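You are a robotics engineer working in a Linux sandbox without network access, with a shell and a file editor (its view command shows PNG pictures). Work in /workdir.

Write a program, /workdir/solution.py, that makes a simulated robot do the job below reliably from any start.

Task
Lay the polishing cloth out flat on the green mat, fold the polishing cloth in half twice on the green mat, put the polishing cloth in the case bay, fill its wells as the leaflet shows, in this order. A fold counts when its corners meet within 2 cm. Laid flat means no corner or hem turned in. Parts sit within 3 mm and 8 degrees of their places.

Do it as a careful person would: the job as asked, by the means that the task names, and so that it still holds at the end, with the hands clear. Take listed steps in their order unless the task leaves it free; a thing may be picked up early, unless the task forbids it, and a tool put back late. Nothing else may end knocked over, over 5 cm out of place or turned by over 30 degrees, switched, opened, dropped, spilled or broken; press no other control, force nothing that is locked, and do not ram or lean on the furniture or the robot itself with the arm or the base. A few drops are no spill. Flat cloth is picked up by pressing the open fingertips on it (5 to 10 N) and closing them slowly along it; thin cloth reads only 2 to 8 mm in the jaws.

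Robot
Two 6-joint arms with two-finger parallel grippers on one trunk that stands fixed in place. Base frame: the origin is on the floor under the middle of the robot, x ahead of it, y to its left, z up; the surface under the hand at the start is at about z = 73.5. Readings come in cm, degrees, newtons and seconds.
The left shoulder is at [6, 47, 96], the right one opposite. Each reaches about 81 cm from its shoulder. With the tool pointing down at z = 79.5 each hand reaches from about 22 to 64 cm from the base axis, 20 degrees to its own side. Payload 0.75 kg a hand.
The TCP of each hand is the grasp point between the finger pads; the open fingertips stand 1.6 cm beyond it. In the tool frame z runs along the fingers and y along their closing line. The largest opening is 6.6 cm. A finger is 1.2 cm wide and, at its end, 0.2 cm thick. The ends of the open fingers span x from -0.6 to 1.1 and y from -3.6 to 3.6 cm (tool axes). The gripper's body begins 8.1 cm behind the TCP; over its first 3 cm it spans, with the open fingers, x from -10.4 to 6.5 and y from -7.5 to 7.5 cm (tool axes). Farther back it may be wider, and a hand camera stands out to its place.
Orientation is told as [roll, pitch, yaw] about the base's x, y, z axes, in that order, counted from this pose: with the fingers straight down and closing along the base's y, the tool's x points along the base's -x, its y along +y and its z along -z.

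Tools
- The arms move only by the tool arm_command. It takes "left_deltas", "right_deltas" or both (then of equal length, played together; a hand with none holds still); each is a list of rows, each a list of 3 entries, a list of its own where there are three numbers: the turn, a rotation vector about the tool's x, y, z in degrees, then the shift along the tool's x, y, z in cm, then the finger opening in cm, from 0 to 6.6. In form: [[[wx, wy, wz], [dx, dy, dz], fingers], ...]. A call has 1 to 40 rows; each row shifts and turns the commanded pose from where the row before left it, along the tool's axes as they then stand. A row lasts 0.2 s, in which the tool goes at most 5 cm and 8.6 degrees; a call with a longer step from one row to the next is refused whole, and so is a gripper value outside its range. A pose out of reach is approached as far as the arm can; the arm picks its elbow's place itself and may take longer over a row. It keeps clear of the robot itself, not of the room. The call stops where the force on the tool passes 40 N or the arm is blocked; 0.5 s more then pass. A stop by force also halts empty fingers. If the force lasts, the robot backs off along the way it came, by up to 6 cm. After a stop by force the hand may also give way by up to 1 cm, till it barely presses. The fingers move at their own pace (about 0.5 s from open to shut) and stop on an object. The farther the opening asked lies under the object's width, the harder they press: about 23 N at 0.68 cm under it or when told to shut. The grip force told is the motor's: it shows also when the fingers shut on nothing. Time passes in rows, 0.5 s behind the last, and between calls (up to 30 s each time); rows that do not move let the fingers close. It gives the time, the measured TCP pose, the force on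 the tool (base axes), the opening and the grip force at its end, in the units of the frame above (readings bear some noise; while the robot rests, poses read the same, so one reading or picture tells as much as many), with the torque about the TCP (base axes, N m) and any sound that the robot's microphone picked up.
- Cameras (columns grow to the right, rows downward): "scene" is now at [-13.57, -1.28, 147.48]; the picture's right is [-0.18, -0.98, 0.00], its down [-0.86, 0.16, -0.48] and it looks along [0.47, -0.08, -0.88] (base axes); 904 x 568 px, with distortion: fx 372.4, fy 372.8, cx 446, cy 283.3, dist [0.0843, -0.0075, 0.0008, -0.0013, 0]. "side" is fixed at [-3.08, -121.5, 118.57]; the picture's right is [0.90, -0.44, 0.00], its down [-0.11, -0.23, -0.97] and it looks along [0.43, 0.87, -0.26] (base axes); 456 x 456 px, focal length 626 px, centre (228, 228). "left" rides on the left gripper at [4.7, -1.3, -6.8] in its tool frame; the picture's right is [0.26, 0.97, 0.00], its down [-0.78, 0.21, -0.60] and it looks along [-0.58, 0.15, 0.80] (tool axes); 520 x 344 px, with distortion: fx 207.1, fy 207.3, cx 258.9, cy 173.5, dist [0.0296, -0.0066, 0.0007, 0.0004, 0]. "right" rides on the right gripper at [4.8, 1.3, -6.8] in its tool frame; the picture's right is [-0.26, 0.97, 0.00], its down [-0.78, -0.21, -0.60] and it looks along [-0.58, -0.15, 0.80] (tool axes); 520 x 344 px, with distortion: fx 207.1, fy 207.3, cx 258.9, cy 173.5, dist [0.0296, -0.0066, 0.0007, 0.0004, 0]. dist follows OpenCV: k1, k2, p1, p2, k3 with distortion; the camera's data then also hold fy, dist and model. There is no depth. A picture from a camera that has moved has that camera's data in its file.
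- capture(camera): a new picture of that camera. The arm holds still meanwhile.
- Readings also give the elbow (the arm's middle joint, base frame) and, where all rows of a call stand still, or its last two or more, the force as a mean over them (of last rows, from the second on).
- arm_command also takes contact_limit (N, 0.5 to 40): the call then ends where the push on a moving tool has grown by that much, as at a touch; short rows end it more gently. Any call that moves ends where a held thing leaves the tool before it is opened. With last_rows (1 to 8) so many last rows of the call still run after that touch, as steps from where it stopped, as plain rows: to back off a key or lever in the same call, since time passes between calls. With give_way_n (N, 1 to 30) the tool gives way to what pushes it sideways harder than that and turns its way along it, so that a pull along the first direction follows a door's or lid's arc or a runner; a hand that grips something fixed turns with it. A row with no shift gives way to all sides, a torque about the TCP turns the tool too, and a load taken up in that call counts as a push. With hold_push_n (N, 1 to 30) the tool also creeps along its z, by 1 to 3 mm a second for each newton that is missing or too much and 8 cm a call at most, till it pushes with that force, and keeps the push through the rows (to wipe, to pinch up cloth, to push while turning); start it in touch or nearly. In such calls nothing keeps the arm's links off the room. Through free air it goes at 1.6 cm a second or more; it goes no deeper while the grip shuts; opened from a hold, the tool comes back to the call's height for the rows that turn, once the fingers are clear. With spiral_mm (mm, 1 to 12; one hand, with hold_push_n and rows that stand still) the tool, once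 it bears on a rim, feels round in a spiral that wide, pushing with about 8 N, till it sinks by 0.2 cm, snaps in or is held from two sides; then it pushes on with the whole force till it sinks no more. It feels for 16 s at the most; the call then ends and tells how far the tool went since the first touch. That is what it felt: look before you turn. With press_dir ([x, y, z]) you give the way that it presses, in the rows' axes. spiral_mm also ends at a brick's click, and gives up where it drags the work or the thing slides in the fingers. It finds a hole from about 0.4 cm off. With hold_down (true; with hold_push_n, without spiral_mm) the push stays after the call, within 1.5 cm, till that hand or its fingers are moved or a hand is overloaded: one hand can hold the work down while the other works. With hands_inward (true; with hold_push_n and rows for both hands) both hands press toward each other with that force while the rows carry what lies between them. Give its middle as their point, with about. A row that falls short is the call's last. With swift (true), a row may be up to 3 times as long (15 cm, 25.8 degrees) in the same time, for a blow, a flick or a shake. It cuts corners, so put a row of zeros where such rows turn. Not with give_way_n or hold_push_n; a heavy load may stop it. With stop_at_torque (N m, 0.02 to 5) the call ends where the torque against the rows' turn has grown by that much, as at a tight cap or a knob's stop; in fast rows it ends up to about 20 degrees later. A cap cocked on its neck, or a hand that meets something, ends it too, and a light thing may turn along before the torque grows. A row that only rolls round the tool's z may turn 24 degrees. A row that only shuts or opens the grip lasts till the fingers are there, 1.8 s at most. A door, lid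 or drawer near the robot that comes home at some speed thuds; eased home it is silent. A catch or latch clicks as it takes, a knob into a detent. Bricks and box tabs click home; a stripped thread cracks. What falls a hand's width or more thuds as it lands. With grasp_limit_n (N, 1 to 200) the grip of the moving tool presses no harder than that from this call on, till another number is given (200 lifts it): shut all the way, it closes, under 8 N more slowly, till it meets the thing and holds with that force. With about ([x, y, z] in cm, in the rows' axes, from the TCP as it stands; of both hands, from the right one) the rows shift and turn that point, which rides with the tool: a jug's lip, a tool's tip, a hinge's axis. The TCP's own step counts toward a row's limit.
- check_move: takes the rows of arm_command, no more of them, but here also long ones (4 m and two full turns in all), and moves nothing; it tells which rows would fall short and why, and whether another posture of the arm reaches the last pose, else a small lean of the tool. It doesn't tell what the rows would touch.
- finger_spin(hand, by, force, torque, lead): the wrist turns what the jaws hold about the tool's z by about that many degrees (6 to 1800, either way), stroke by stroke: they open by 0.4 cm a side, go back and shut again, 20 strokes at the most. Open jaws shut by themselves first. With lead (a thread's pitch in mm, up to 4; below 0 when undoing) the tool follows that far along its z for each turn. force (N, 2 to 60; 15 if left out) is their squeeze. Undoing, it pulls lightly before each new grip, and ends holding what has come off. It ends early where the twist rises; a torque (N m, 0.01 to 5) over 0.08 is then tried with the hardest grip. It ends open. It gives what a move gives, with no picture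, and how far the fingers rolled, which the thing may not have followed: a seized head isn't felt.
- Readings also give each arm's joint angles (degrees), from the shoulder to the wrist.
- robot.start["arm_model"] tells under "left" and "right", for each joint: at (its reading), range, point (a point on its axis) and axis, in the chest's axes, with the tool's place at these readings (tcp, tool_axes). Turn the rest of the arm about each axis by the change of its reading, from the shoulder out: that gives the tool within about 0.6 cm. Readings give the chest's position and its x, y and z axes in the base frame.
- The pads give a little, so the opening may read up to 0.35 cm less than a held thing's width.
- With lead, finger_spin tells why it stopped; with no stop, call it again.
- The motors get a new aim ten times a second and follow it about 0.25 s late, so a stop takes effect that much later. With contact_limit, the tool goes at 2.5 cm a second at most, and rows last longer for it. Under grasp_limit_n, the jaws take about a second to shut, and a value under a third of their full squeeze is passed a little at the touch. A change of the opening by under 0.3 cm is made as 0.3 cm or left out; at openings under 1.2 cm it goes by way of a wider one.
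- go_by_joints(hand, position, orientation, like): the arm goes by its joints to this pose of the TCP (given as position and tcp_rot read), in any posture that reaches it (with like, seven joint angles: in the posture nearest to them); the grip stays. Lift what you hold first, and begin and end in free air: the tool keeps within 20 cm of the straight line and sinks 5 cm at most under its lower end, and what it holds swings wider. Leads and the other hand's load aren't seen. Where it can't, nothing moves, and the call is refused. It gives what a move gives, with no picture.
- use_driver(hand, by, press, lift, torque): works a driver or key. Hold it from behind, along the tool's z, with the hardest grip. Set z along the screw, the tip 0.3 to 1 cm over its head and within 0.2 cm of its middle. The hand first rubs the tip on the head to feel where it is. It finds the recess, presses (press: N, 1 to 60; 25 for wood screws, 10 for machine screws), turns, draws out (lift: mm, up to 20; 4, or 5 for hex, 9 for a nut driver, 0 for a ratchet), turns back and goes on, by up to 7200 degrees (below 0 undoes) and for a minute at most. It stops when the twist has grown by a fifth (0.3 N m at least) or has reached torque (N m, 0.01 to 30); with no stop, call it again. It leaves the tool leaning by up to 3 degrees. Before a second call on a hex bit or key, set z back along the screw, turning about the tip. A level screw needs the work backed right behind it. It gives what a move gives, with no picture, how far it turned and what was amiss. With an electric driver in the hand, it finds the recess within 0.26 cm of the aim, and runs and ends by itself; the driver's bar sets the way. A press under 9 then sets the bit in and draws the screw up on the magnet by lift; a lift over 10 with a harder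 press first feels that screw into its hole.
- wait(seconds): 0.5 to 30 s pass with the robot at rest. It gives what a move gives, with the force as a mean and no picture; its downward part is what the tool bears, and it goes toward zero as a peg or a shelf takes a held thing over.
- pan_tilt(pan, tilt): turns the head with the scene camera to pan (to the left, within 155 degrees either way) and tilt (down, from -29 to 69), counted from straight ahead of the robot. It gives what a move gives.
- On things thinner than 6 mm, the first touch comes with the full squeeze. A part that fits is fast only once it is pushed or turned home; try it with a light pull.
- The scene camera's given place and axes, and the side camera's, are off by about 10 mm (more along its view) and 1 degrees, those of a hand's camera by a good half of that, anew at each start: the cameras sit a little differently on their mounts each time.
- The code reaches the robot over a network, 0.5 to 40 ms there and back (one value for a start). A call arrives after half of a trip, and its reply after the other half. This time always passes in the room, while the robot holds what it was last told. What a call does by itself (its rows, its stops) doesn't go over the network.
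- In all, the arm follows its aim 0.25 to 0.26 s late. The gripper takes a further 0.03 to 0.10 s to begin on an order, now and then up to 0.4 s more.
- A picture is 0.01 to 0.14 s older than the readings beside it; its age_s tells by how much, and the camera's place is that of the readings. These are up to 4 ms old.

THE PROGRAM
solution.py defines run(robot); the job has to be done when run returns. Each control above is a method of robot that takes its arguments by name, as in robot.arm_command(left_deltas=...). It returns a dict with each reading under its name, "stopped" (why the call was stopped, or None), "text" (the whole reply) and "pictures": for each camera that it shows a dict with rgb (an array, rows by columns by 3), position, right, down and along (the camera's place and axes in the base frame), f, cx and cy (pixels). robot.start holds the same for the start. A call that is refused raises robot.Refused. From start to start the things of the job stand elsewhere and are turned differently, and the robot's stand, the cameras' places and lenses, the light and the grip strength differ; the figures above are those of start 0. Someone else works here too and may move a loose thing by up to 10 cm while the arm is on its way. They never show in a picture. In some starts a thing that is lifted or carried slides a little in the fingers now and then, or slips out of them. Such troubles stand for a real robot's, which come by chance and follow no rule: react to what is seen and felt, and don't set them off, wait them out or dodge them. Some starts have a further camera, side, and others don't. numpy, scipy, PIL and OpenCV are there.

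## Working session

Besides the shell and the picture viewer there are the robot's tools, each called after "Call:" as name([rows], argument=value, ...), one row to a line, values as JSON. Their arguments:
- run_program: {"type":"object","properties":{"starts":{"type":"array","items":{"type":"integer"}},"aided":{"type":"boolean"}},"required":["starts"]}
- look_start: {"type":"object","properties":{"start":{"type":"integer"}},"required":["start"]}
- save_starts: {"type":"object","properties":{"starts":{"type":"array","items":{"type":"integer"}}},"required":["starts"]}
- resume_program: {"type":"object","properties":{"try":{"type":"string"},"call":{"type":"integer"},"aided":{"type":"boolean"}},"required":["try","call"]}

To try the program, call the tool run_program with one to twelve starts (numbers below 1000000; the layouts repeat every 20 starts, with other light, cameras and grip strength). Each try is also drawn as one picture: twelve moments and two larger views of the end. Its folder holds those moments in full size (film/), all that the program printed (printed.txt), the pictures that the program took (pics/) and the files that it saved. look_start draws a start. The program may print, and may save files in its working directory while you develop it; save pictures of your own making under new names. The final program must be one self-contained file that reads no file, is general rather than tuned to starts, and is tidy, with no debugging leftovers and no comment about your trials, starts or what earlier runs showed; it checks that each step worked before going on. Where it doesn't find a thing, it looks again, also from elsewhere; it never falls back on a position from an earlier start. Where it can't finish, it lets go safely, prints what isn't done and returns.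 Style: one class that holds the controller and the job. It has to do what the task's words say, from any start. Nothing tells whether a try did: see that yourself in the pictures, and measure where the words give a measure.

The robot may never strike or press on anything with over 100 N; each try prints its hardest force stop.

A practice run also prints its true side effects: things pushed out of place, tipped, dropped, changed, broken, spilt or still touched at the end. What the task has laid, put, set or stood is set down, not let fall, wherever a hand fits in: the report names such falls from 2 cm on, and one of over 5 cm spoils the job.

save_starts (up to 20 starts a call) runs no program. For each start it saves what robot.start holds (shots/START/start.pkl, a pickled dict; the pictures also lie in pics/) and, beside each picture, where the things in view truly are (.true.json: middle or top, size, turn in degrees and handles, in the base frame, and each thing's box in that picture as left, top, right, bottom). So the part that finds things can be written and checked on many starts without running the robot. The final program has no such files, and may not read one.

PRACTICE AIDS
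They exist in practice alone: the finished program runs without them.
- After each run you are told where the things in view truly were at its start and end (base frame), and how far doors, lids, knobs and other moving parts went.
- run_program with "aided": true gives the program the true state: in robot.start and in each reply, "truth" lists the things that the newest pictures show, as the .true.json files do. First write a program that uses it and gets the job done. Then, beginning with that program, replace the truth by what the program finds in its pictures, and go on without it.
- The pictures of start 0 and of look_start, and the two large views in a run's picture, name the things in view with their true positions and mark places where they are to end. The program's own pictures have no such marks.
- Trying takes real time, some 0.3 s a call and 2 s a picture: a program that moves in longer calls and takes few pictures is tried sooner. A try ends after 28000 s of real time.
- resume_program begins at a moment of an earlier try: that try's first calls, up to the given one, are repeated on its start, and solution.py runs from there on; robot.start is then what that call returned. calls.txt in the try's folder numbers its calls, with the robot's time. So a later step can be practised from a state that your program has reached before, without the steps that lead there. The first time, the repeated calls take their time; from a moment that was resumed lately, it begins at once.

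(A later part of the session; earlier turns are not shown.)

```bash
cd /workdir; cat tmp/exp_e.py; cat tmp/exp_d.py; wc -l src/*.py
```

```text
exec(open('/workdir/tmp/exp_d.py').read().split('class Y')[0])
class Z(X):
    LIMIT=400
    def draw_back(s,sight): print('R back'); return super().draw_back(sight)
    def trial(s,shift,opening,inset,slow,nopen):
        c=s.corners(); o=np.argsort(c[:,1]); R_,L_=c[o[:2]],c[o[2:]]
        lowR,lowL=R_[np.argmin(R_[:,2])],L_[np.argmin(L_[:,2])]
        sight=s.sight
        if shift==0:
            hem,fold=((s.box_corner(sight,w)['tip']+s.box_corner(sight,-w)['tip'])/2 for w in (45,135)); across=unit(hem-fold)
        else:
            sg=np.sign(shift); end=lowL if sg>0 else lowR; f=s.box_corner(sight,135*sg)['tip']; across=unit(at_height(end-f,0)); v=np.cross(UP,across)
            hem=at_height(end,MAT_Z+.1)-v*sg*7.45; fold=hem-across*15
        far,near='left','right'; spots=s.strip_spots(hem,fold,far)[1]
        if spots is None: print('R T none'); return
        def hover(hand,height,back=0.0,aside=0.0,opening=None):
            return {hand:(spots[hand][0]+UP*height-across*back+np.cross(UP,across)*SIDE[hand]*aside,spots[hand][1],opening)}
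        s.approach({h:hover(h,13,5)[h][:2] for h in HANDS},OPEN)
        for h in HANDS: s.look_placed(h)
        bare=0
        for _ in range(2):
            s.play(s.route([{**hover(far,4,bare+1.3,0,4.6),**hover(near,7,3,11,nopen)}],3))
            s.touch_down({far:hover(far,0,bare+1.3)[far][:2]}); s.slide({far:s.pose(far)[0]-across*(1.75+inset-bare*.7)}); s.lift_off(far)
            s.play(s.route([hover(far,4,opening=opening)]*3,3)); cam=s.look(far); hem=s.edge_near(cam,hem,across)
            if hem is None: return
            bare=s.bare_band(cam,hem,across)
            if bare>.75+inset: break
        s.play(s.route([hover(near,4)]*3,3)); fold=s.edge_near(s.look(near),fold,across)
        if fold is None: return
        spots=s.strip_spots(hem-across*(inset-.1),fold,far)[1] or spots
        s.touch_down(spots,13); s.correct_touch(spots,.2)
        s.press({h:p for h,(p,_) in spots.items() if s.reading[h+'_ft_force'][2]<12},13,0)
        D={h:s.pose(h)[0] for h in HANDS}; F=[s.reading[h+'_ft_force'][2] for h in HANDS]; O=[s.reading[h+'_opening'] for h in HANDS]
        eased=lambda f:{h:(A[h][0]+UP*.6*s.pressing_step(h,spots[h][0]),A[h][1],max(0,f*{far:opening,near:nopen}[h])) for h in HANDS}
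        A={h:s.aim(h) for h in HANDS}
        ok=s.play(s.route([eased(f) for f in ((.88,.76,.64,.52,.4,0,0) if slow else (0,0))]))
        if not ok:
            s.press({h:p for h,(p,_) in spots.items()},13); s.grip({h:[0,0] for h in HANDS})
        s.play(s.route([{h:(p+UP*2.6,a,0) for h,(p,a) in spots.items()}],.8)); s.grip({h:[0] for h in HANDS})
        ops=[s.reading[h+'_opening'] for h in HANDS]; v=np.cross(UP,across)
        for h in HANDS: s.shot(h,'%d %s %.2f'%(START,h[0],s.reading[h+'_opening']),half=100)
        print('R T sh%+d open %.1f in %.1f slow %d OP %.2f | nopen %.1f OP %.2f | bare %.1f farin %.2f nearin %.2f lat %.2f %.2f F %.0f %.0f ln %.0f %s'%(shift,opening,inset,slow,ops[0],nopen,ops[1],bare,(hem-D[far])@across,(D[near]-fold)@across,(D[far]-hem)@v,(D[near]-fold)@v,*F,lean_of(spots[near][1]),'' if ok else 'STOP'))
        s.play(s.route([{h:(at_height(s.aim(h)[0],MAT_Z+.5),s.aim(h)[1],None) for h in HANDS}],1.5)); s.let_go(*HANDS); s.see_cloth()
    def do_cloth(s):
        sight=s.lay_flat(0)
        if START%20 in (1,5): return False
        s.LIMIT=330; s.fold_heading=-90; sight=s.attempt(s.fold_once,sight)
        if not 425<sight['area']<460: return False
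        k=START//2
        for i,shift in enumerate((0,-1,1)):
            s.trial(shift,(3.7,4.3,5.2)[(k+i)%3],(.1,.5)[(k//3+i)%2],(k+i//2)%2,(3.7,4.3,5.2)[(k+2*i+k//3)%3])
        return False
def run(robot):
    s=Dev(robot); s.__class__=Z
    try: s.work()
    except Timeout: print('R timeout')
    except Exception: print(traceback.format_exc())
    finally: s.held=None; s.look_away()
import sys; sys.path.insert(0,'/workdir')
from dev import *
from dev import print
import traceback
class Timeout(Exception): pass
class X(Dev):
    LIMIT=720
    across=0
    def see_cloth(s):
        if s.robot.clock>s.LIMIT: raise Timeout()
        s.sight=super().see_cloth(); return s.sight
    def is_flat(s,sight,lenience=0):
        r=super().is_flat(sight,lenience)
        if r: report(s,'flat@%.0f'%s.robot.clock,sight)
        return r
    def trace(s,tag,hands):
        super().trace(tag,hands)
        if tag.startswith('hang '): s.span=tag.split()[1]
        if tag=='pinch': s.ops='/'.join('%.2f'%s.reading[h+'_opening'] for h in hands)
    def draw_out(s,sight): print('R draw'); return super().draw_out(sight)
    def open_strip(s,sight): print('R unfold-strip'); return super().open_strip(sight)
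    def open_square(s,sight): s.ops='-'; super().open_square(sight); print('R unfold-square',s.ops,'@%.0f'%s.robot.clock)
    def lay_out(s,c,way): s.span='-'; r=super().lay_out(c,way); print('R',('AB'[int(r>0)] if r else 'AB'[int(way>0)]+'-fail')+'@%.0f%s/%s'%(s.robot.clock,'(b)' if r and r!=way else '',s.span)); return r
    def spread_sides(s,sight): print('R spread'); return super().spread_sides(sight)
    def pull_corners(s,sight): print('R pull'); return super().pull_corners(sight)
    def attempt(s,step,*a):
        res=[]; s.ops='-'; n=step.__name__; limit,s.LIMIT=s.LIMIT,1e9 if n!='fold_once' else s.LIMIT
        r=super().attempt(lambda *x:res.append(step(*x)),*a); s.LIMIT=limit; c=s.corners()
        sp='' if c is None or n=='fold_once' or r is None or r['area']>330 else 'SP %.2f'%norm(c[:,None]-c[None]).max()
        print('R',n,res[0],s.ops,r and 'a%.0f %s'%(r['area'],np.round(r['sides'],1)),sp,'@%.0f #%d'%(s.robot.clock,s.k-1))
        if c is None or r is None: return r
        if n=='fold_once': c=c[np.argsort(c[:,1])]; print('fold1 gaps',norm(c[0]-c[1]).round(1),norm(c[2]-c[3]).round(1))
        if n=='fold_again' and res[0]: d=(c-c.mean(0))@turn(UP*s.across); print('square along',d[:,0].round(1),'out',d[:,1].round(1))
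        return r
    def corners_meet(s):
        r=super().corners_meet(); save_pic(s,s.last_camera,'bay%02d'%s.k); print('R MEET',r); return r
    def release_part(s):
        super().release_part(); cam=s.look('right')
        pickle.dump((s.name,dict(cam,rgb=np.clip(cam['rgb'],0,255).astype(np.uint8)),{k:v for k,v in s.__dict__.items() if k not in('robot','last_camera','sight','scene_cam') and not callable(v)},s.robot.truth),open(f'rel_{len(glob.glob("rel_*.pkl")):02d}.pkl','wb'))
    def fill_well(s,name):
        s.name=name; s.LIMIT=1e9; t=s.robot.clock; r=super().fill_well(name); s.park(); cam=s.snap(name)
        ts=[t for t in s.robot.truth or [] if t['name']==(name if 'filter' not in name else 'colour filter')]
        tt=min(ts,key=lambda t:norm((np.array(t['centre'])+s.offset()-s.seat(name))[:2])) if ts else None
        print('R part',name,r,'%.0fs'%(s.robot.clock-t),'true foot',tt and (tt['foot_top_z'][0],tt['tilt']))
        return r
class Y(X):
    def corners_meet(s): return super().corners_meet() and START%2==1 and s.robot.clock<420
def run(robot):
    s=Dev(robot); s.__class__=Y
    try: s.work()
    except Timeout: print('R timeout')
    except Exception: print(traceback.format_exc())
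    finally: s.held=None; s.look_away()
   175 src/00_head.py
   279 src/10_arms.py
   244 src/20_cams.py
   140 src/30_cloth_sight.py
   199 src/40_cloth_hand.py
   351 src/45_flat.py
   308 src/50_fold.py
   300 src/60_parts_sight.py
   183 src/70_parts.py
    98 src/90_job.py
  2277 total
```

```bash
cd /workdir; cat src/00_head.py src/10_arms.py
```

```text
"""Lay out and fold a polishing cloth, put it in its case and fill the case's wells.

Lengths are in cm and angles in degrees, in the robot's base frame. A pose is
(point, axes) of the middle between the fingertips, where it truly is.
"""
import re
from itertools import permutations, product

import cv2
import numpy as np
from scipy.optimize import least_squares
from scipy.spatial.transform import Rotation

HANDS = ("left", "right")
SIDE = {"left": 1, "right": -1}
OTHER = {"left": "right", "right": "left"}
UP = np.array([0.0, 0.0, 1.0])
TOOL_DOWN = np.diag([-1.0, 1.0, -1.0])
TIP = np.array([0.4, 0.0, 1.6])     # the fingertips, from the TCP in tool axes
UPPER_ARM, FOREARM, HAND = 30.6, 30.0, 20.0
TRUNK_X = 23.5                      # near the table the hands keep this far ahead of the robot's middle
OPEN = 6.6
BODY = np.array([                   # boxes round the gripper, in tool axes from the fingertips
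    [[-3.4, -7.5, -10.1], [2.6, 7.5, -6.6]],
    [[-10.8, -2.5, -14.6], [2.6, 2.5, -9.7]],
    [[2.6, -3.5, -11.0], [6.3, 3.5, -7.9]],
    [[-4.5, -4.5, -23.0], [4.5, 4.5, -10.0]]])
BODY_CORNERS = np.array([[box[i, 0], box[j, 1], box[k, 2]] for box in BODY for i, j, k in np.ndindex(2, 2, 2)])

TABLE_Z = 73.5
MAT_Z = 73.7
TRAVEL_Z = 88.0                     # fingertips at this height clear all that stands on the table
TABLE_EDGE, TABLE_END = 24.0, 38.0  # from the mat's middle toward the robot, and to the left
MAT = 37.0                          # side of the green mat
CLOTH = 30.0                        # side of the cloth
INSET, TIP_INSET = 1.1, 0.65        # how far from its tip a corner is pinched: to drag, and to hang a hem flat
ROUNDS = 8                          # how often the cloth is laid out and folded at the most
LAYINGS = 30                        # how often it is taken up in one round to get it flat
ROLL = 33                           # how far the hands tip over as they lay the second fold down
CASE_Z = 75.7                       # top of the case's block of wells
FLOOR_Z = 73.9                      # floor of the wells and the bay
WELL_DEPTH = 1.68                   # below the chamfer
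BAY = np.array([0.0, 5.0, 0.0])     # the bay's middle, in the case's axes

# The parts in the leaflet's order. well: x, y and radius in the case's axes; grip: the fingertips' height
# over the foot; bands: (bottom, top, radius, colour) from the foot up; rings: (height, radius, half the arc)
# of the edges that the camera of the holding hand sees.
PARTS = {
    "dust blower": {
        "well": (7.2, -12.1, 1.27), "grip": 3.5,
        "bands": ((0, 3.4, 1.2, "red"), (3.4, 5.7, 1.8, "red"), (5.7, 8.8, 0.3, None))},
    "lens spray": {
        "well": (7.2, -7.1, 1.47), "grip": 3.6,
        "bands": ((0, 2.8, 1.4, None), (2.8, 6.4, 1.4, "cool"), (6.4, 8.8, 0.9, "blue")),
        "rings": ((0, 1.4, 70), (2.37, 1.41, 70), (5.0, 1.41, 60), (6.26, 0.94, 80), (8.8, 0.8, 180))},
    "dusting brush": {
        "well": (1.82, -12.1, 1.02), "grip": 2.8,
        "bands": ((0, 4.0, 0.95, "dark"), (4.0, 5.3, 0.8, None), (5.3, 7.2, 0.95, "brown")),
        "rings": ((0, 0.95, 70), (4.1, 0.8, 70), (5.3, 0.74, 70), (7.2, 0.68, 180))},
    "swab tube": {
        "well": (1.82, -7.1, 1.17), "grip": 4.2,
        "bands": ((0, 2.2, 1.1, None), (2.2, 4.9, 1.1, "dark"), (4.9, 6.5, 1.1, None), (6.5, 7.6, 1.15, "yellow")),
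        "rings": ((0, 1.1, 70), (2.53, 1.11, 70), (5.1, 1.11, 60), (6.35, 1.16, 60), (7.55, 1.17, 180))},
    "grease pot": {
        "well": (-2.58, -9.6, 1.88), "grip": 2.1,
        "bands": ((0, 2.6, 1.78, None), (2.6, 3.6, 1.85, "slate")),
        "rings": ((0, 1.8, 60), (2.6, 1.86, 60), (3.6, 1.85, 180))},
    "green filter": {
        "well": (-7.2, -12.1, 1.69), "grip": 1.9,
        "bands": ((0, 3.2, 1.6, "green"),), "rings": ((0, 1.6, 60), (3.2, 1.6, 180))},
    "red filter": {
        "well": (-7.2, -7.1, 1.69), "grip": 1.9,
        "bands": ((0, 3.2, 1.6, "red"),), "rings": ((0, 1.6, 60), (3.2, 1.6, 180))}}

BLOWER = (  # the outlines of the held dust blower's stem, bulb and nozzle, as (height, radius)
    ((0, 1.21), (0.05, 1.26), (2.5, 1.26)),
    ((2.5, 1.36), (3.2, 1.76), (4.2, 1.94), (5.2, 1.78), (5.7, 1.48), (6.2, 1.13), (7, 0.35)),
    ((7, 0.32), (8.68, 0.32), (8.8, 0.2)))
BULB, SQUEEZE = 4.4, 0.835          # the height of the bulb's middle, and how much narrower the pads make it

STEPS = ["lay the cloth flat", "fold it twice", "put it in the bay"] + ["seat the " + name for name in PARTS]


def vec(*values):
    return np.array(values, float)


def norm(v):
    return np.linalg.norm(v, axis=-1)


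def unit(v):
    return v / np.maximum(norm(v), 1e-9)[..., None]


def turn(rotvec):
    return Rotation.from_rotvec(rotvec, degrees=True).as_matrix()


def rotvec(matrix):
    return Rotation.from_matrix(matrix).as_rotvec(degrees=True)


def heading(v):
    return np.degrees(np.arctan2(v[1], v[0]))


def toward(angle):
    return vec(np.cos(np.radians(angle)), np.sin(np.radians(angle)), 0)


def wrap(angle, period=360.0):
    return (angle + period / 2) % period - period / 2


def above(value, limit, width):
    """A soft test: 0 well under the limit, 1 well over it."""
    return np.clip((value - limit) / width + 0.5, 0, 1)


def at_height(point, z):
    return vec(point[0], point[1], z)


def grid(half_x, half_y, step):
    """Level offsets round the origin."""
    x, y = np.meshgrid(*(np.arange(-half, half + step / 2, step) for half in (half_x, half_y)))
    return np.stack([x.ravel(), y.ravel(), np.zeros(x.size)], -1)


def yaw_of(axes):
    """The yaw of a tool once it is stood upright the shortest way."""
    upright = turn(unit(np.cross(axes[:, 2], -UP)) * lean_of(axes)) @ axes
    return heading(-upright[:, 0])


def lean_of(axes):
    return np.degrees(np.arccos(np.clip(-axes[2, 2], -1, 1)))


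def tool_axes(yaw, lean=0.0):
    """Fingers down, leaning forward along yaw, closing level and across it."""
    return turn(UP * yaw) @ turn(vec(0, -lean, 0)) @ TOOL_DOWN


class Job:
    """The controller and the job."""

    def __init__(self, robot):
        self.robot = robot
        self.reading = robot.start
        self.shoulder = {h: np.add(robot.start["arm_model"][h]["point"][1], robot.start["chest position"])
                         for h in HANDS}
        self.command = {h: self.read_tcp(h) for h in HANDS}
        self.opening = {h: OPEN for h in HANDS}
        self.arm_errors = {h: [] for h in HANDS}
        self.told_mount, self.mount = {}, {}
        for h in HANDS:
            camera = self.camera_of(robot.start["pictures"][h])
            point, axes = self.command[h]
            self.told_mount[h] = (axes.T @ (camera["at"] - point) - TIP, axes.T @ camera["axes"])
            self.mount[h] = self.told_mount[h]
        self.gains = {name: np.ones(3) for name in HANDS + ("scene",)}
        self.head_error, self.gaze, self.glancing = np.zeros(6), None, False
        self.mat, self.mat_axes = None, np.eye(3)
        self.grip_turn = {h: 0 for h in HANDS}
        self.grip_doubt = {h: np.inf for h in HANDS}
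        self.let_go_at, self.tried = [], []
        self.line, self.fold_heading, self.lenience = None, 0, 0
        self.held, self.lean = None, 0
        self.case, self.case_axes = None, np.eye(3)
        self.places = {}
        self.seated = []
        self.done = []

    # ------------------------------------------------------------------ arms

    def read_tcp(self, hand):
        angles = self.reading[hand + "_tcp_rot"]
        axes = Rotation.from_euler("xyz", angles, degrees=True).as_matrix() @ TOOL_DOWN
        return np.array(self.reading[hand + "_position"], float), axes

    def arm_plane(self, hand, point, axes):
        """The turn into the arm's upright plane, and a key for how near two postures are."""
        wrist = point - HAND * axes[:, 2]
        return turn(UP * heading(wrist - self.shoulder[hand])), np.r_[point, wrist]

    def arm_error(self, hand, point, axes):
        """Shift and turn from a read pose to the true one, smoothed over all sightings but the last."""
        if not self.arm_errors[hand]:
            return np.zeros(3), np.eye(3)
        plane, key = self.arm_plane(hand, point, axes)
        keys, errors = (np.array(column) for column in zip(*self.arm_errors[hand][-40:]))

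        def likeness(a):
            return 4 + np.exp(-(norm(a - keys) / 45) ** 2) + 0.05 * np.exp(-(norm(a - keys) / 20) ** 2)

        noise = np.diag([0.1] * (len(keys) - 1) + [0.001])
        error = likeness(key) @ np.linalg.solve(likeness(keys[:, None]) + noise, errors)
        return plane @ error[:3], turn(plane @ error[3:])

    def note_arm_error(self, hand, read, true):
        plane, key = self.arm_plane(hand, *read)
        error = np.r_[plane.T @ (true[0] - read[0]), plane.T @ rotvec(true[1] @ read[1].T)]
        self.arm_errors[hand].append((key, error))

    def true_pose(self, hand, point, axes):
        shift, rotation = self.arm_error(hand, point, axes)
        return point + shift, rotation @ axes

    def tcp_for(self, hand, point, axes):
        read = point, axes
        for _ in range(3):
            shift, rotation = self.arm_error(hand, *read)
            read = point - shift, rotation.T @ axes
        return read[0] - read[1] @ TIP, read[1]

    def pose(self, hand):
        """Where the fingertips are."""
        point, axes = self.read_tcp(hand)
        return self.true_pose(hand, point + axes @ TIP, axes)

    def aim(self, hand):
        """Where the fingertips are told to be."""
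        point, axes = self.command[hand]
        return self.true_pose(hand, point + axes @ TIP, axes)

    def reaches(self, hand, point, axes, margin=2.4):
        """Whether the arm gets there, margin within its limits and with the gripper's body over the table."""
        if max(point[2], MAT_Z) + (BODY_CORNERS @ axes[2]).min() < MAT_Z + 0.3:
            return False
        shift, rotation = self.arm_error(hand, point, axes)
        point, axes = point - shift, rotation.T @ axes
        wrist = point - axes @ TIP - HAND * axes[:, 2] - self.shoulder[hand]
        span, out = norm(wrist), norm(wrist[:2])
        if not 16 < span < UPPER_ARM + FOREARM - margin or (point[0] < TRUNK_X and point[2] < TABLE_Z + 9):
            return False
        rise = np.arctan2(out, wrist[2]) - np.arccos((UPPER_ARM ** 2 + span ** 2 - FOREARM ** 2)
                                                     / (2 * UPPER_ARM * span))
        elbow = UPPER_ARM * (toward(heading(wrist)) * np.sin(rise) + UP * np.cos(rise))
        forearm = unit(wrist - elbow)
        bent_down = np.cross(forearm, axes[:, 2]) @ toward(heading(wrist) + 90)
        return np.degrees(rise) < 81.3 - margin and bent_down > 0.3 and forearm @ axes[:, 2] > -0.5

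    @staticmethod
    def gripper_boxes(opening):
        fingers = np.array([[[-half, opening / 2, top], [half, opening / 2 + thick, top + 1.65]]
                            for half, thick, top in ((1.1, 0.9, -1.65), (1.6, 1.6, -3.3), (2.1, 2.3, -4.95), (2.6, 3, -6.6))])
        return np.concatenate([BODY, fingers])

    def off_gripper(self, points, pose, opening):
        """How far each of the points is from a gripper in this pose."""
        boxes, local = self.gripper_boxes(opening), (points - pose[0]) @ pose[1]
        local[:, 1] = np.abs(local[:, 1])
        return norm(np.maximum(np.maximum(boxes[:, :1] - local, local - boxes[:, 1:]), 0)).min(0)

    def clearance(self, point, axes, opening=OPEN, ignore=()):
        """How far the gripper stays from the parts and, unless it works on one of them (ignore), the case."""
        balls = [np.r_[foot + axis * z, radius] for name, (foot, axis) in self.places.items() if name not in ignore
                 for low, high, radius, _ in PARTS[name]["bands"] for z in np.linspace(low + radius / 3, high - radius / 3, 3)]
        if self.case is not None and not ignore:
            rim = [(x, y) for x in np.arange(-9, 9.1, 1.2) for y in (-13, -10.5, -8, -5.6, 14)]
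            rim += [(x, y) for x in (-9.8, 9.8) for y in np.arange(-5, 13, 1.2)]
            balls += [np.r_[self.in_case(x, y, CASE_Z - 0.8), 1] for x, y in rim]
        if not balls:
            return np.inf
        balls = np.array(balls)
        return (self.off_gripper(balls[:, :3], (point, axes), opening) - balls[:, 3]).min()

    def hands_apart(self, left, right):
        """How far the two grippers stay from each other in these poses."""
        shares = np.stack(np.meshgrid(*[np.linspace(0, 1, 5)] * 3), -1).reshape(-1, 1, 3)
        points = (BODY[:, 0] + shares * (BODY[:, 1] - BODY[:, 0])).reshape(-1, 3)
        return min(self.off_gripper(a[0] + points @ a[1].T, b, 4).min() for a, b in ((left, right), (right, left)))

    def bearing(self, hand, point):
        return heading(point - self.shoulder[hand])

    def leaning(self, hand, point, yaw=None, wish=0):
        """Tool axes with this yaw that lean away from the shoulder as near to the wish as the reach allows; or None.

        High over the table they lean a little more, since a stretched arm reads its friction as a great force.
        """
        out = self.bearing(hand, point)

        def axes(lean):
            return turn(toward(out - 90) * lean) @ tool_axes(out if yaw is None else yaw)

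        for lean in np.r_[np.arange(wish, 85, 2), np.arange(wish - 2, -1, -2)]:
            if self.reaches(hand, point, axes(lean)):
                for _ in range(int(np.clip(point[2] - MAT_Z - 4, 0, 5))):
                    lean += 2 * (not self.reaches(hand, point, axes(lean), 5) and self.reaches(hand, point, axes(lean + 2)))
                return axes(lean)
        return None

    @staticmethod
    def rows_between(start, end, step):
        """Rows that lead the hands together from start to end; each is {hand: (TCP point, axes, opening)}."""
        turns = {h: rotvec(start[h][1].T @ end[h][1]) for h in end}
        count = max(max(norm(end[h][0] - start[h][0]) / step, norm(turns[h]) / 8.3) for h in end)
        count = max(1, int(np.ceil(count)))
        return [{h: (start[h][0] + (end[h][0] - start[h][0]) * f, start[h][1] @ turn(turns[h] * f), end[h][2]) for h in end}
                for f in np.arange(1, count + 1) / count]

    def present_row(self, hands):
        return {h: self.command[h] + (self.opening[h],) for h in hands}

    def route(self, ways, step=4.0):
        """Rows through the waypoints; each is {hand: (point, axes, opening)}, with None for no change."""
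        rows = [self.present_row([h for way in ways for h in way])]
        for way in ways:
            goal = dict(rows[-1])
            for h, (point, axes, opening) in way.items():
                pose = goal[h][:2] if point is None else self.tcp_for(h, point, axes)
                goal[h] = pose + (goal[h][2] if opening is None else opening,)
            rows += self.rows_between(rows[-1], goal, step)
        return rows[1:]

    def holds(self, hand):
        return self.opening[hand] == 0 and self.reading[hand + "_opening"] > 0.015

    def play(self, rows, **options):
        """Send the rows; False if the robot stopped on the way.

        It also stops for its own friction, and where fingertips leave cloth that they only pressed on;
        then the rows are taken up again.
        """
        holding, false_stops = list(filter(self.holds, HANDS)), 0
        while rows:
            passed = [self.present_row(rows[0])] + rows[:40]
            deltas = {h + "_deltas": [[rotvec(a[h][1].T @ b[h][1]).tolist(), (a[h][1].T @ (b[h][0] - a[h][0])).tolist(),
                                       float(b[h][2])] for a, b in zip(passed, passed[1:])] for h in rows[0]}
            lags = {h: self.command[h][0] - self.read_tcp(h)[0] for h in rows[0]}
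            self.reading = self.robot.arm_command(**deltas, **options)
            stop = self.reading["stopped"] or "".join(line for line in self.reading["text"].splitlines() if "short by" in line)
            found = re.search(r"row (\d+)", stop)
            last = min(int(found.group(1)) if found else 40, len(passed) - 1)
            for h, (point, axes, self.opening[h]) in passed[last].items():
                self.command[h] = (point, axes)
            if "now the measured one" in stop:
                self.command = {h: self.read_tcp(h) for h in HANDS}
            elif stop:
                for h in lags:
                    self.place_command(h, [row[h] for row in passed[:last + 1]], h + " hand out of reach" in stop, lags[h])
            rows = rows[last:]
            if stop:
                false_stops += 1
                harmless = "left the tool" in stop or ("passed its limit" in stop and self.way_is_free(passed[last]))
                if not harmless or false_stops > 6 or not all(map(self.holds, holding)):
                    return False
                rows = self.rows_between(self.present_row(lags), passed[last], 1.2) + rows
        return True

    def way_is_free(self, row):
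        """Whether the hands touch nothing, with this row leading through the air or up from the table."""
        poses = {h: self.pose(h) for h in HANDS}
        rises = {h: row[h][0][2] - self.read_tcp(h)[0][2] for h in row}
        return (not self.held and self.hands_apart(*poses.values()) > 1
                and all((rise > 0.5 or poses[h][0][2] + min(rise, 0) > MAT_Z + 4)
                        and self.clearance(*poses[h], self.opening[h]) > 0.5 for h, rise in rises.items()))

    def place_command(self, hand, passed, short, lag):
        """After a stop the command lies on the rows' line, as far as the tool got, unless the arm fell short."""
        point, axes = self.read_tcp(hand)
        best = np.inf
        for a, b in zip(passed, passed[1:]):
            for f in np.linspace(0, 1, 11):
                pose = (a[0] + (b[0] - a[0]) * f, a[1] @ turn(rotvec(a[1].T @ b[1]) * f))
                miss = norm(pose[0] - point) + 0.05 * norm(rotvec(pose[1].T @ axes))
                if miss < best:
                    best, self.command[hand] = miss, pose
        if best > 2.5 or short:
            self.command[hand] = (point + lag, axes)

    def move(self, hand, point, axes=None, opening=None, step=4.0, rest=0, **options):
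        axes = self.aim(hand)[1] if axes is None else axes
        ways = [{hand: (point, axes, opening)}] + [{hand: (None, None, None)}] * rest
        return self.play(self.route(ways, step), **options)

    def steer(self, goals, **options):
        """One step to {hand: (point, axes)} that also makes up for how far the hand trails."""
        way = {}
        for h, (point, axes) in goals.items():
            (at, turned), (aim, aimed) = self.pose(h), self.aim(h)
            lag, twist = aim - at, rotvec(aimed @ turned.T)
            way[h] = (point + lag / max(1, norm(lag) / 2.5), turn(twist / max(1, norm(twist) / 7)) @ axes, None)
        return self.play(self.route([way], 1.5), **options)

    def station(self, hand, point=None, axes=None):
        """A pose, by default the present aim, as (point, yaw, least lean) with the yaw as the wrist counts it."""
        if point is None:
            point, axes = self.aim(hand)
        out = self.bearing(hand, point)
        return point, out + wrap(yaw_of(axes) - out), lean_of(axes)

    def ways_along(self, stations, step=4.6):
        """Waypoints through a list of {hand: station} that lean as the reach needs; None if out of reach."""
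        ways = []
        for start, end in zip(stations, stations[1:]):
            count = int(max(max(norm(end[h][0] - start[h][0]) / step, abs(end[h][1] - start[h][1]) / 24) for h in end)) + 1
            for f in np.arange(1, count + 1) / count:
                ways.append({})
                for h in end:
                    point, yaw, least = (u + (v - u) * f for u, v in zip(start[h], end[h]))
                    ways[-1][h] = (point, self.leaning(h, point, yaw, least), None)
                    if ways[-1][h][1] is None:
                        return None
        return ways

    def room_along(self, stations):
        """The least clearance on the way through these stations; far below zero if they are out of reach."""
        ways = self.ways_along(stations[:1] + stations)
        return -99 if ways is None else min(self.clearance(*way[h][:2], 3) for way in ways for h in way)

    def carry(self, stations, step=2.5, **options):
        """Take the hands together from where they are through a list of {hand: station}."""
        ways = self.ways_along([{h: self.station(h) for h in stations[0]}] + stations, step)
        return ways is not None and self.play(self.route(ways, 4.95), **options)

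    def approach(self, poses, opening):
        """Go over everything on the table to {hand: (point, axes)}."""
        start = {h: self.station(h) for h in poses}
        end = {h: self.station(h, *poses[h]) for h in poses}
        stations = [start]
        if any(norm((end[h][0] - start[h][0])[:2]) > 6 or abs(end[h][1] - start[h][1]) > 30 for h in poses):
            stations += [{h: (at_height(p, max(p[2], TRAVEL_Z)), yaw, lean) for h, (p, yaw, lean) in place.items()}
                         for place in (start, end)]
        ways = (self.ways_along(stations) or []) + [{h: poses[h] + (None,) for h in poses}]
        ways = [{h: way[h][:2] + (opening,) for h in way} for way in ways]
        return self.play(self.route(ways + [{h: (None, None, None) for h in poses}], 4.8))

    def grip(self, openings, **options):
        """Work the fingers through {hand: openings} with the arms still."""
        count = max(len(o) for o in openings.values())
        return self.play([{h: self.command[h] + (o[min(i, len(o) - 1)],) for h, o in openings.items()}
                          for i in range(count)], **options)

    def parking(self, hand):
        return self.shoulder[hand] + vec(18, 0, 8), tool_axes(-10 * SIDE[hand])

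    def park(self, *hands):
        """Raise the hands, then draw them back beside the shoulders."""
        hands, opening = hands or HANDS, None if self.held else OPEN
        if "left" in hands and self.hands_apart(*map(self.pose, HANDS)) < 5:
            self.move("left", self.aim("left")[0] + vec(0, 12, 3))
        if not self.approach({h: self.parking(h) for h in hands}, opening):
            for h in 2 * hands:
                point = self.pose(h)[0]
                self.move(h, point + UP * 2 - toward(self.bearing(h, point)) * 6 * (point[2] > TABLE_Z + 1.5))
                self.approach({h: self.parking(h)}, opening)
        for h in hands:
            if norm(self.pose(h)[0] - self.aim(h)[0]) > 2:
                self.command[h] = self.read_tcp(h)
                self.approach({h: self.parking(h)}, opening)
```

```bash
cd /workdir; cat src/40_cloth_hand.py src/90_job.py
```

```text
    # ----------------------------------------------------- handling the cloth

    def surface(self, point):
        if np.abs((point - self.bay()) @ self.case_axes)[:2].max() < 10:
            return FLOOR_Z
        return MAT_Z if np.abs((point - self.mat) @ self.mat_axes)[:2].max() < MAT / 2 else TABLE_Z

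    def corner_spot(self, hand, corner, inset, skew=0):
        """Where and how to pinch a corner with level fingertips, best across its middle line; or None."""
        point = corner["tip"] + toward(corner["yaw"]) * inset
        point = at_height(point, self.surface(point))
        x, y, _ = (corner["tip"] - self.mat) @ self.mat_axes
        if x < 0.7 - TABLE_EDGE or y > TABLE_END - 0.7:
            return None
        out = self.bearing(hand, point)
        options = []
        for change in range(-180, 180, 10):
            yaw = corner["yaw"] + skew + change
            if abs(wrap(yaw - out)) > 130:
                continue
            way = np.sign(np.cos(np.radians(yaw - out)))
            for lean in range(0, 39 if way > 0 else 31, 2):
                if self.reaches(hand, point - UP * 1.2, tool_axes(yaw, lean * way)):
                    if min(self.clearance(point, tool_axes(yaw, lean * way), opening) for opening in (1, OPEN)) > 0.8:
                        options.append((lean / 2 + abs(wrap(change, 180)) + abs(wrap(yaw - out)) / 20, yaw, lean * way))
                    break
        return (point, tool_axes(*min(options)[1:])) if options else None

    def pressing_step(self, hand, point):
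        """How far the command sinks for a few newtons more; the arm is softer farther out."""
        return np.clip(0.45 * (norm((point - self.shoulder[hand])[:2]) / 50) ** 2, 0.18, 0.45)

    def press(self, points, force, rise=9):
        """Sink the fingertips from just over {hand: point} till the force has risen and reads force, friction included."""
        free = {h: self.reading[h + "_ft_force"][2] for h in points}
        steps = {h: self.pressing_step(h, points[h]) for h in points}
        sunk = dict.fromkeys(points, 0)
        while steps:
            before, way = {h: self.pose(h)[0] - points[h] for h in steps}, {}
            for h, off in before.items():
                step = steps[h] * (1.6 if off[2] > 0.9 and self.reading[h + "_ft_force"][2] - free[h] < 5 else 1)
                sunk[h] += step
                way[h] = (self.aim(h)[0] - UP * step - at_height(off, 0) * 0.6 * (off[2] > 0.6), self.aim(h)[1], None)
            self.play(self.route([way]))
            for h, off in before.items():
                read, height = self.reading[h + "_ft_force"][2], self.pose(h)[0][2] - points[h][2]
                stalled = off[2] - height < steps[h] / 2
                if read > max(force, free[h] + rise * (1 + 0.55 * (not stalled) + 0.8 * (height > 0.55))) or sunk[h] > 3.2:
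                    del steps[h]

    def touch_down(self, spots, force=11):
        """Bring the fingertips down on {hand: (point, axes)} and press them on."""
        sinking, free = dict(spots), None
        for height in (3.2, 2.4, 1.8, 1.3):
            self.steer({h: (point + UP * height, axes) for h, (point, axes) in sinking.items()})
            free = free or {h: self.reading[h + "_ft_force"][2] for h in spots}
            sinking = {h: spot for h, spot in sinking.items() if self.reading[h + "_ft_force"][2] - free[h] < 16}
            if not sinking:
                return
        self.press({h: point for h, (point, _) in sinking.items()}, force)

    def slide(self, goals):
        """Slide the pressing fingertips over the table to {hand: point}."""
        starts = {h: (self.pose(h)[0], *self.aim(h)) for h in goals}
        ways = {h: at_height(goals[h] - starts[h][0], 0) for h in goals}
        log = []
        for _ in range(30):
            rests = {h: at_height(goals[h] - self.pose(h)[0], 0) for h in goals}
            rests = {h: rest for h, rest in rests.items() if rest @ unit(ways[h]) > 0.15}
            log.append("/".join("%.1f,%.0f" % (norm(rest), self.reading[h + "_ft_force"][2]) for h, rest in rests.items()))
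            if not rests:
                break
            most = max(map(norm, rests.values()))
            share, way = np.clip(0.7, 0.3 / most, 3 / most), {}
            for h, rest in rests.items():
                start, aimed, axes = starts[h]
                gone = at_height(self.pose(h)[0] - start, 0)
                drift = gone - unit(ways[h]) * (gone @ unit(ways[h]))
                point = at_height(self.aim(h)[0] + rest * share - drift * 0.5, self.pose(h)[0][2] + aimed[2] - start[2])
                way[h] = (point, axes, None)
            if not self.play(self.route([way], 1)):
                break
        self.trace("slid " + " ".join(log), goals)

    def lift_off(self, *hands):
        """Take the sideways push off the pressing fingertips, then lift them."""
        ends = {h: (self.pose(h)[0], *self.aim(h)) for h in hands}
        self.play(self.route([{h: (at_height(end, aimed[2]), axes, None) for h, (end, aimed, axes) in ends.items()},
                              {h: (end + UP * 3.5, axes, None) for h, (end, _, axes) in ends.items()}], 0.9))

    def peek(self, tag):
        pass

    def holds_all(self):
        return all(map(self.holds, HANDS))

    def correct_touch(self, spots, tolerance):
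        """Set pressing fingertips down anew where they have missed {hand: (point, axes)}."""
        for _ in range(2):
            misses = {h: at_height(spots[h][0] - self.pose(h)[0], 0) for h in spots}
            aims = {h: self.aim(h) for h in spots if norm(misses[h]) > tolerance}
            self.trace("miss %s" % [m[:2].round(2) for m in misses.values()], [])
            if not aims:
                return
            self.play(self.route([{h: (point + misses[h] * share + UP * lift, axes, None) for h, (point, axes) in aims.items()}
                                  for share, lift in ((0, 2.6), (1, 2.6), (1, 0))], 0.7))

    def pinch(self, spots, force, tolerance=0.6):
        """Press the open fingers on {hand: (point, axes)}, shut them and lift a little; True if all hold."""
        self.touch_down(spots, force)
        self.correct_touch(spots, tolerance)
        light = {h: point for h, (point, _) in spots.items() if self.reading[h + "_ft_force"][2] < force - 1}
        self.press(light, force, 0)
        self.trace("down off %s" % [(self.pose(h)[0] - spots[h][0]).round(2) for h in spots], spots)
        self.peek("down")
        if any(norm(self.pose(h)[0] - spots[h][0]) > 3.5 for h in spots):
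            self.lift_off(*spots)
            return False
        eased = {h: (self.aim(h)[0] + UP * 0.6 * self.pressing_step(h, spots[h][0]), self.aim(h)[1], 0) for h in spots}
        if not self.play(self.route([eased, eased])):
            self.press({h: point for h, (point, _) in spots.items()}, force)
            self.grip({h: [0, 0] for h in spots})
        self.play(self.route([{h: (point + UP * 2.6, axes, 0) for h, (point, axes) in spots.items()}], 0.8))
        self.grip({h: [0] for h in spots})
        self.trace("pinch", spots)
        self.peek("up")
        return all(map(self.holds, spots))

    def corner_spots(self, corners, inset, skew=0):
        """Spots for pinching {hand: corner} with the grippers clear of each other, or None."""
        spots = {h: self.corner_spot(h, corner, inset, skew) for h, corner in corners.items()}
        if None in spots.values():
            return None
        return spots if self.hands_apart(*(spots.get(h, self.pose(h)) for h in HANDS)) > 2 else None

    def take_corners(self, told, inset=INSET):
        """Pinch {hand: corner} and lift them a little; False if one cannot be had.

        Close to its tip a pinch takes all layers of a corner, farther in only the top one. A hand's camera can
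        mistake a raised fold for the corner, so every other try goes by the place told where the two differ much.
        """
        self.tried = self.tried[-6:] + [c["tip"] for c in told.values()]
        doubts, corners = {h: self.own_doubt(told[h]) for h in told}, told
        for more, skew, wary in ((0, 0, False), (0.3, 0, True), (0.5, 40, False), (0.8, -40, True)):
            spots = self.corner_spots(corners, inset + more, skew)
            if spots is None:
                return False
            self.approach({h: (point + UP * 4.5, axes) for h, (point, axes) in spots.items()}, OPEN)
            corners = {h: self.corner_from_hand(h, told[h]) for h in corners}
            if None in corners.values():
                return False
            corners = {h: told[h] if wary and norm(c["tip"] - told[h]["tip"]) > 1.8 else c for h, c in corners.items()}
            spots = self.corner_spots(corners, inset + more, skew) or spots
            for h in spots:
                self.grip_turn[h] = yaw_of(spots[h][1]) - corners[h]["yaw"]
                self.grip_doubt[h] = min(self.own_doubt(corners[h]), doubts[h])
            self.approach({h: (point + UP * 4, axes) for h, (point, axes) in spots.items()}, 4.6 + 2 * more)
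            if self.pinch(spots, 12.5):
                return True
            corners = {h: corners[h] for h in corners if not self.holds(h)}
        return False

    def held_station(self, hand, point, inward, least=0):
        """The station at which the held corner's middle line points inward, as far as the wrist turns."""
        yaw, out = self.station(hand)[1], self.bearing(hand, point)
        return point, np.clip(yaw + wrap(inward + self.grip_turn[hand] - yaw), out - 140, out + 140), least

    def let_go(self, *hands, opening=5.5, away=0):
        """Open the fingers, shift them by away and lift them off the cloth."""
        self.let_go_at = [(self.pose(h)[0], self.grip_doubt[h]) for h in hands if self.holds(h)]
        self.grip({h: np.minimum([2, 4, 5.5, 5.5], opening) for h in hands})
        aims = {h: self.aim(h) for h in hands}
        self.play(self.route([{h: (point + away + UP * z, axes, None) for h, (point, axes) in aims.items()}
                              for z in (0, 5.5)], 1.7))

    def put_down(self):
        """Lower whatever the hands still hold of the cloth onto the mat, and let go."""
        holding = list(filter(self.holds, HANDS))
        if any(p[2] > MAT_Z + 6 or p[0] < self.mat[0] - TABLE_EDGE + 2 for p, _ in map(self.pose, holding)):
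            holding = holding[:1]
            self.grip({OTHER[holding[0]]: [3, OPEN, OPEN]})
            self.park(OTHER[holding[0]])
            self.drag(holding[0], True)
        if holding:
            self.play(self.route([{h: (at_height(self.aim(h)[0], MAT_Z + 0.5), self.aim(h)[1], None) for h in holding}], 1.5))
            self.let_go(*holding)

    def hand_gap(self):
        return norm(self.pose("left")[0] - self.pose("right")[0])

    def draw_taut(self, stations_at, span, most, lag):
        """Part the hands till the cloth between them holds them back by lag; gives the span that it allows."""
        while span < most and self.carry([stations_at(span)], 1) and span - self.hand_gap() < lag and self.holds_all():
            span += 0.7 if span - self.hand_gap() > lag - 0.7 or 26 < span < 33 else 1.3
        return self.hand_gap() - 0.3

    def trace(self, tag, hands):
        pass

    # ---------------------------------------------------------------- the job

    def is_strip(self, sight):
        """Whether the once folded cloth has the outline that it has where its corners meet."""
        width, length = sight["sides"]
        return (435 - 7 * self.lenience < sight["area"] < 456 + 4 * self.lenience
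                and width < 15.75 + self.lenience / 4 and 29 < length < 31.2)

    def is_square(self, sight):
        """Whether the twice folded cloth lies on the mat with the outline that it has where its corners meet."""
        return (abs(sight["area"] - 227) < 16 + 3 * self.lenience and sight["sides"][1] < 16.2 + self.lenience / 4
                and self.overhang(sight) < 2)

    def is_in_bay(self, sight):
        if self.overhang(sight) < 2 or not self.survey():
            return False
        local = (sight["outline"] - self.bay()) @ self.case_axes
        self.trace("R in bay: area %.0f from %s to %s" % (sight["area"], local.min(0)[:2], local.max(0)[:2]), [])
        return sight["area"] > 120 and np.percentile(np.abs(local[:, :2]).max(1), 90) < 10.4

    def corners_meet(self):
        """Whether a close look into the bay shows one square corner at the cloth's open end, and no layer set back."""
        point = self.in_case(0, 4, FLOOR_Z + 16)
        axes = self.leaning("right", point, 60)
        if axes is None:
            return False
        self.approach({"right": (point, axes)}, OPEN)
        camera = self.look("right")
        outline = self.cloth_outline(camera, self.bay(), FLOOR_Z + 0.4)
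        if outline is None:
            return False
        sight = self.sight_of(outline)
        corner = self.box_corner(sight, 45)
        step = self.layer_step(camera, sight["outline"], 90 + wrap(heading(sight["box"][1] - sight["box"][0]), 90))
        self.trace("R neat? step %.2f angle %.0f blunt %.1f sides %s" % (step, corner["angle"], corner["blunt"], np.round(sight["sides"], 1)), [])
        self.last_camera = camera
        return step < 0.85 and corner["angle"] < 98 and corner["blunt"] < 0.8 and sight["sides"][1] < 16.5

    def attempt(self, step, *arguments):
        """Do one step with the cloth, lay down what is still held and look at the outcome."""
        step(*arguments)
        self.put_down()
        return self.see_cloth()

    def fold_and_stow(self, sight):
        """Go on from the flat cloth for as long as each step comes out right; gives the last sight of it."""
        self.fold_heading = -90
        sight = self.attempt(self.fold_once, sight)
        if sight and self.is_strip(sight):
            sight = self.attempt(self.fold_again, sight)
        for bite in (2.0, 2.4, 2.8):
            if sight and self.is_square(sight):
                sight = self.attempt(self.stow_cloth, sight, bite)
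        return sight

    def do_cloth(self):
        """Lay the cloth flat, fold it twice and stow it; a fold that is amiss is opened and made anew."""
        sight = None
        for count in range(ROUNDS):
            self.lenience = count // 2
            sight = self.lay_flat(self.unfold(sight) if sight else 0)
            self.done = STEPS[:1] if sight else []
            sight = sight and self.fold_and_stow(sight)
            if sight is None:
                return False
            if self.is_in_bay(sight):
                self.done.append(STEPS[2])
                if self.corners_meet():
                    self.done.append(STEPS[1])
                    break
        return STEPS[2] in self.done

    def fill_well(self, name):
        """Take a part to its well and see that it stands in it; what goes wrong is tried again."""
        home, crooked = None, None
        for _ in range(6):
            if not (self.survey(crooked=crooked) and name in self.places):
                continue
            home = self.places[name][0] if home is None else home
            if self.take_part(name) and self.insert_part(name):
                self.seated.append(name)
                if not self.stands_crooked(name):
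                    return True
                crooked = self.seated.pop()
            elif self.held:
                self.stand_back(name, home)
        return False

    def work(self):
        self.park()
        if not (self.calibrate_head() and all(map(self.calibrate_arm, HANDS)) and self.survey()):
            return
        if not self.do_cloth():
            return
        for name in PARTS:
            if not self.fill_well(name):
                return
```

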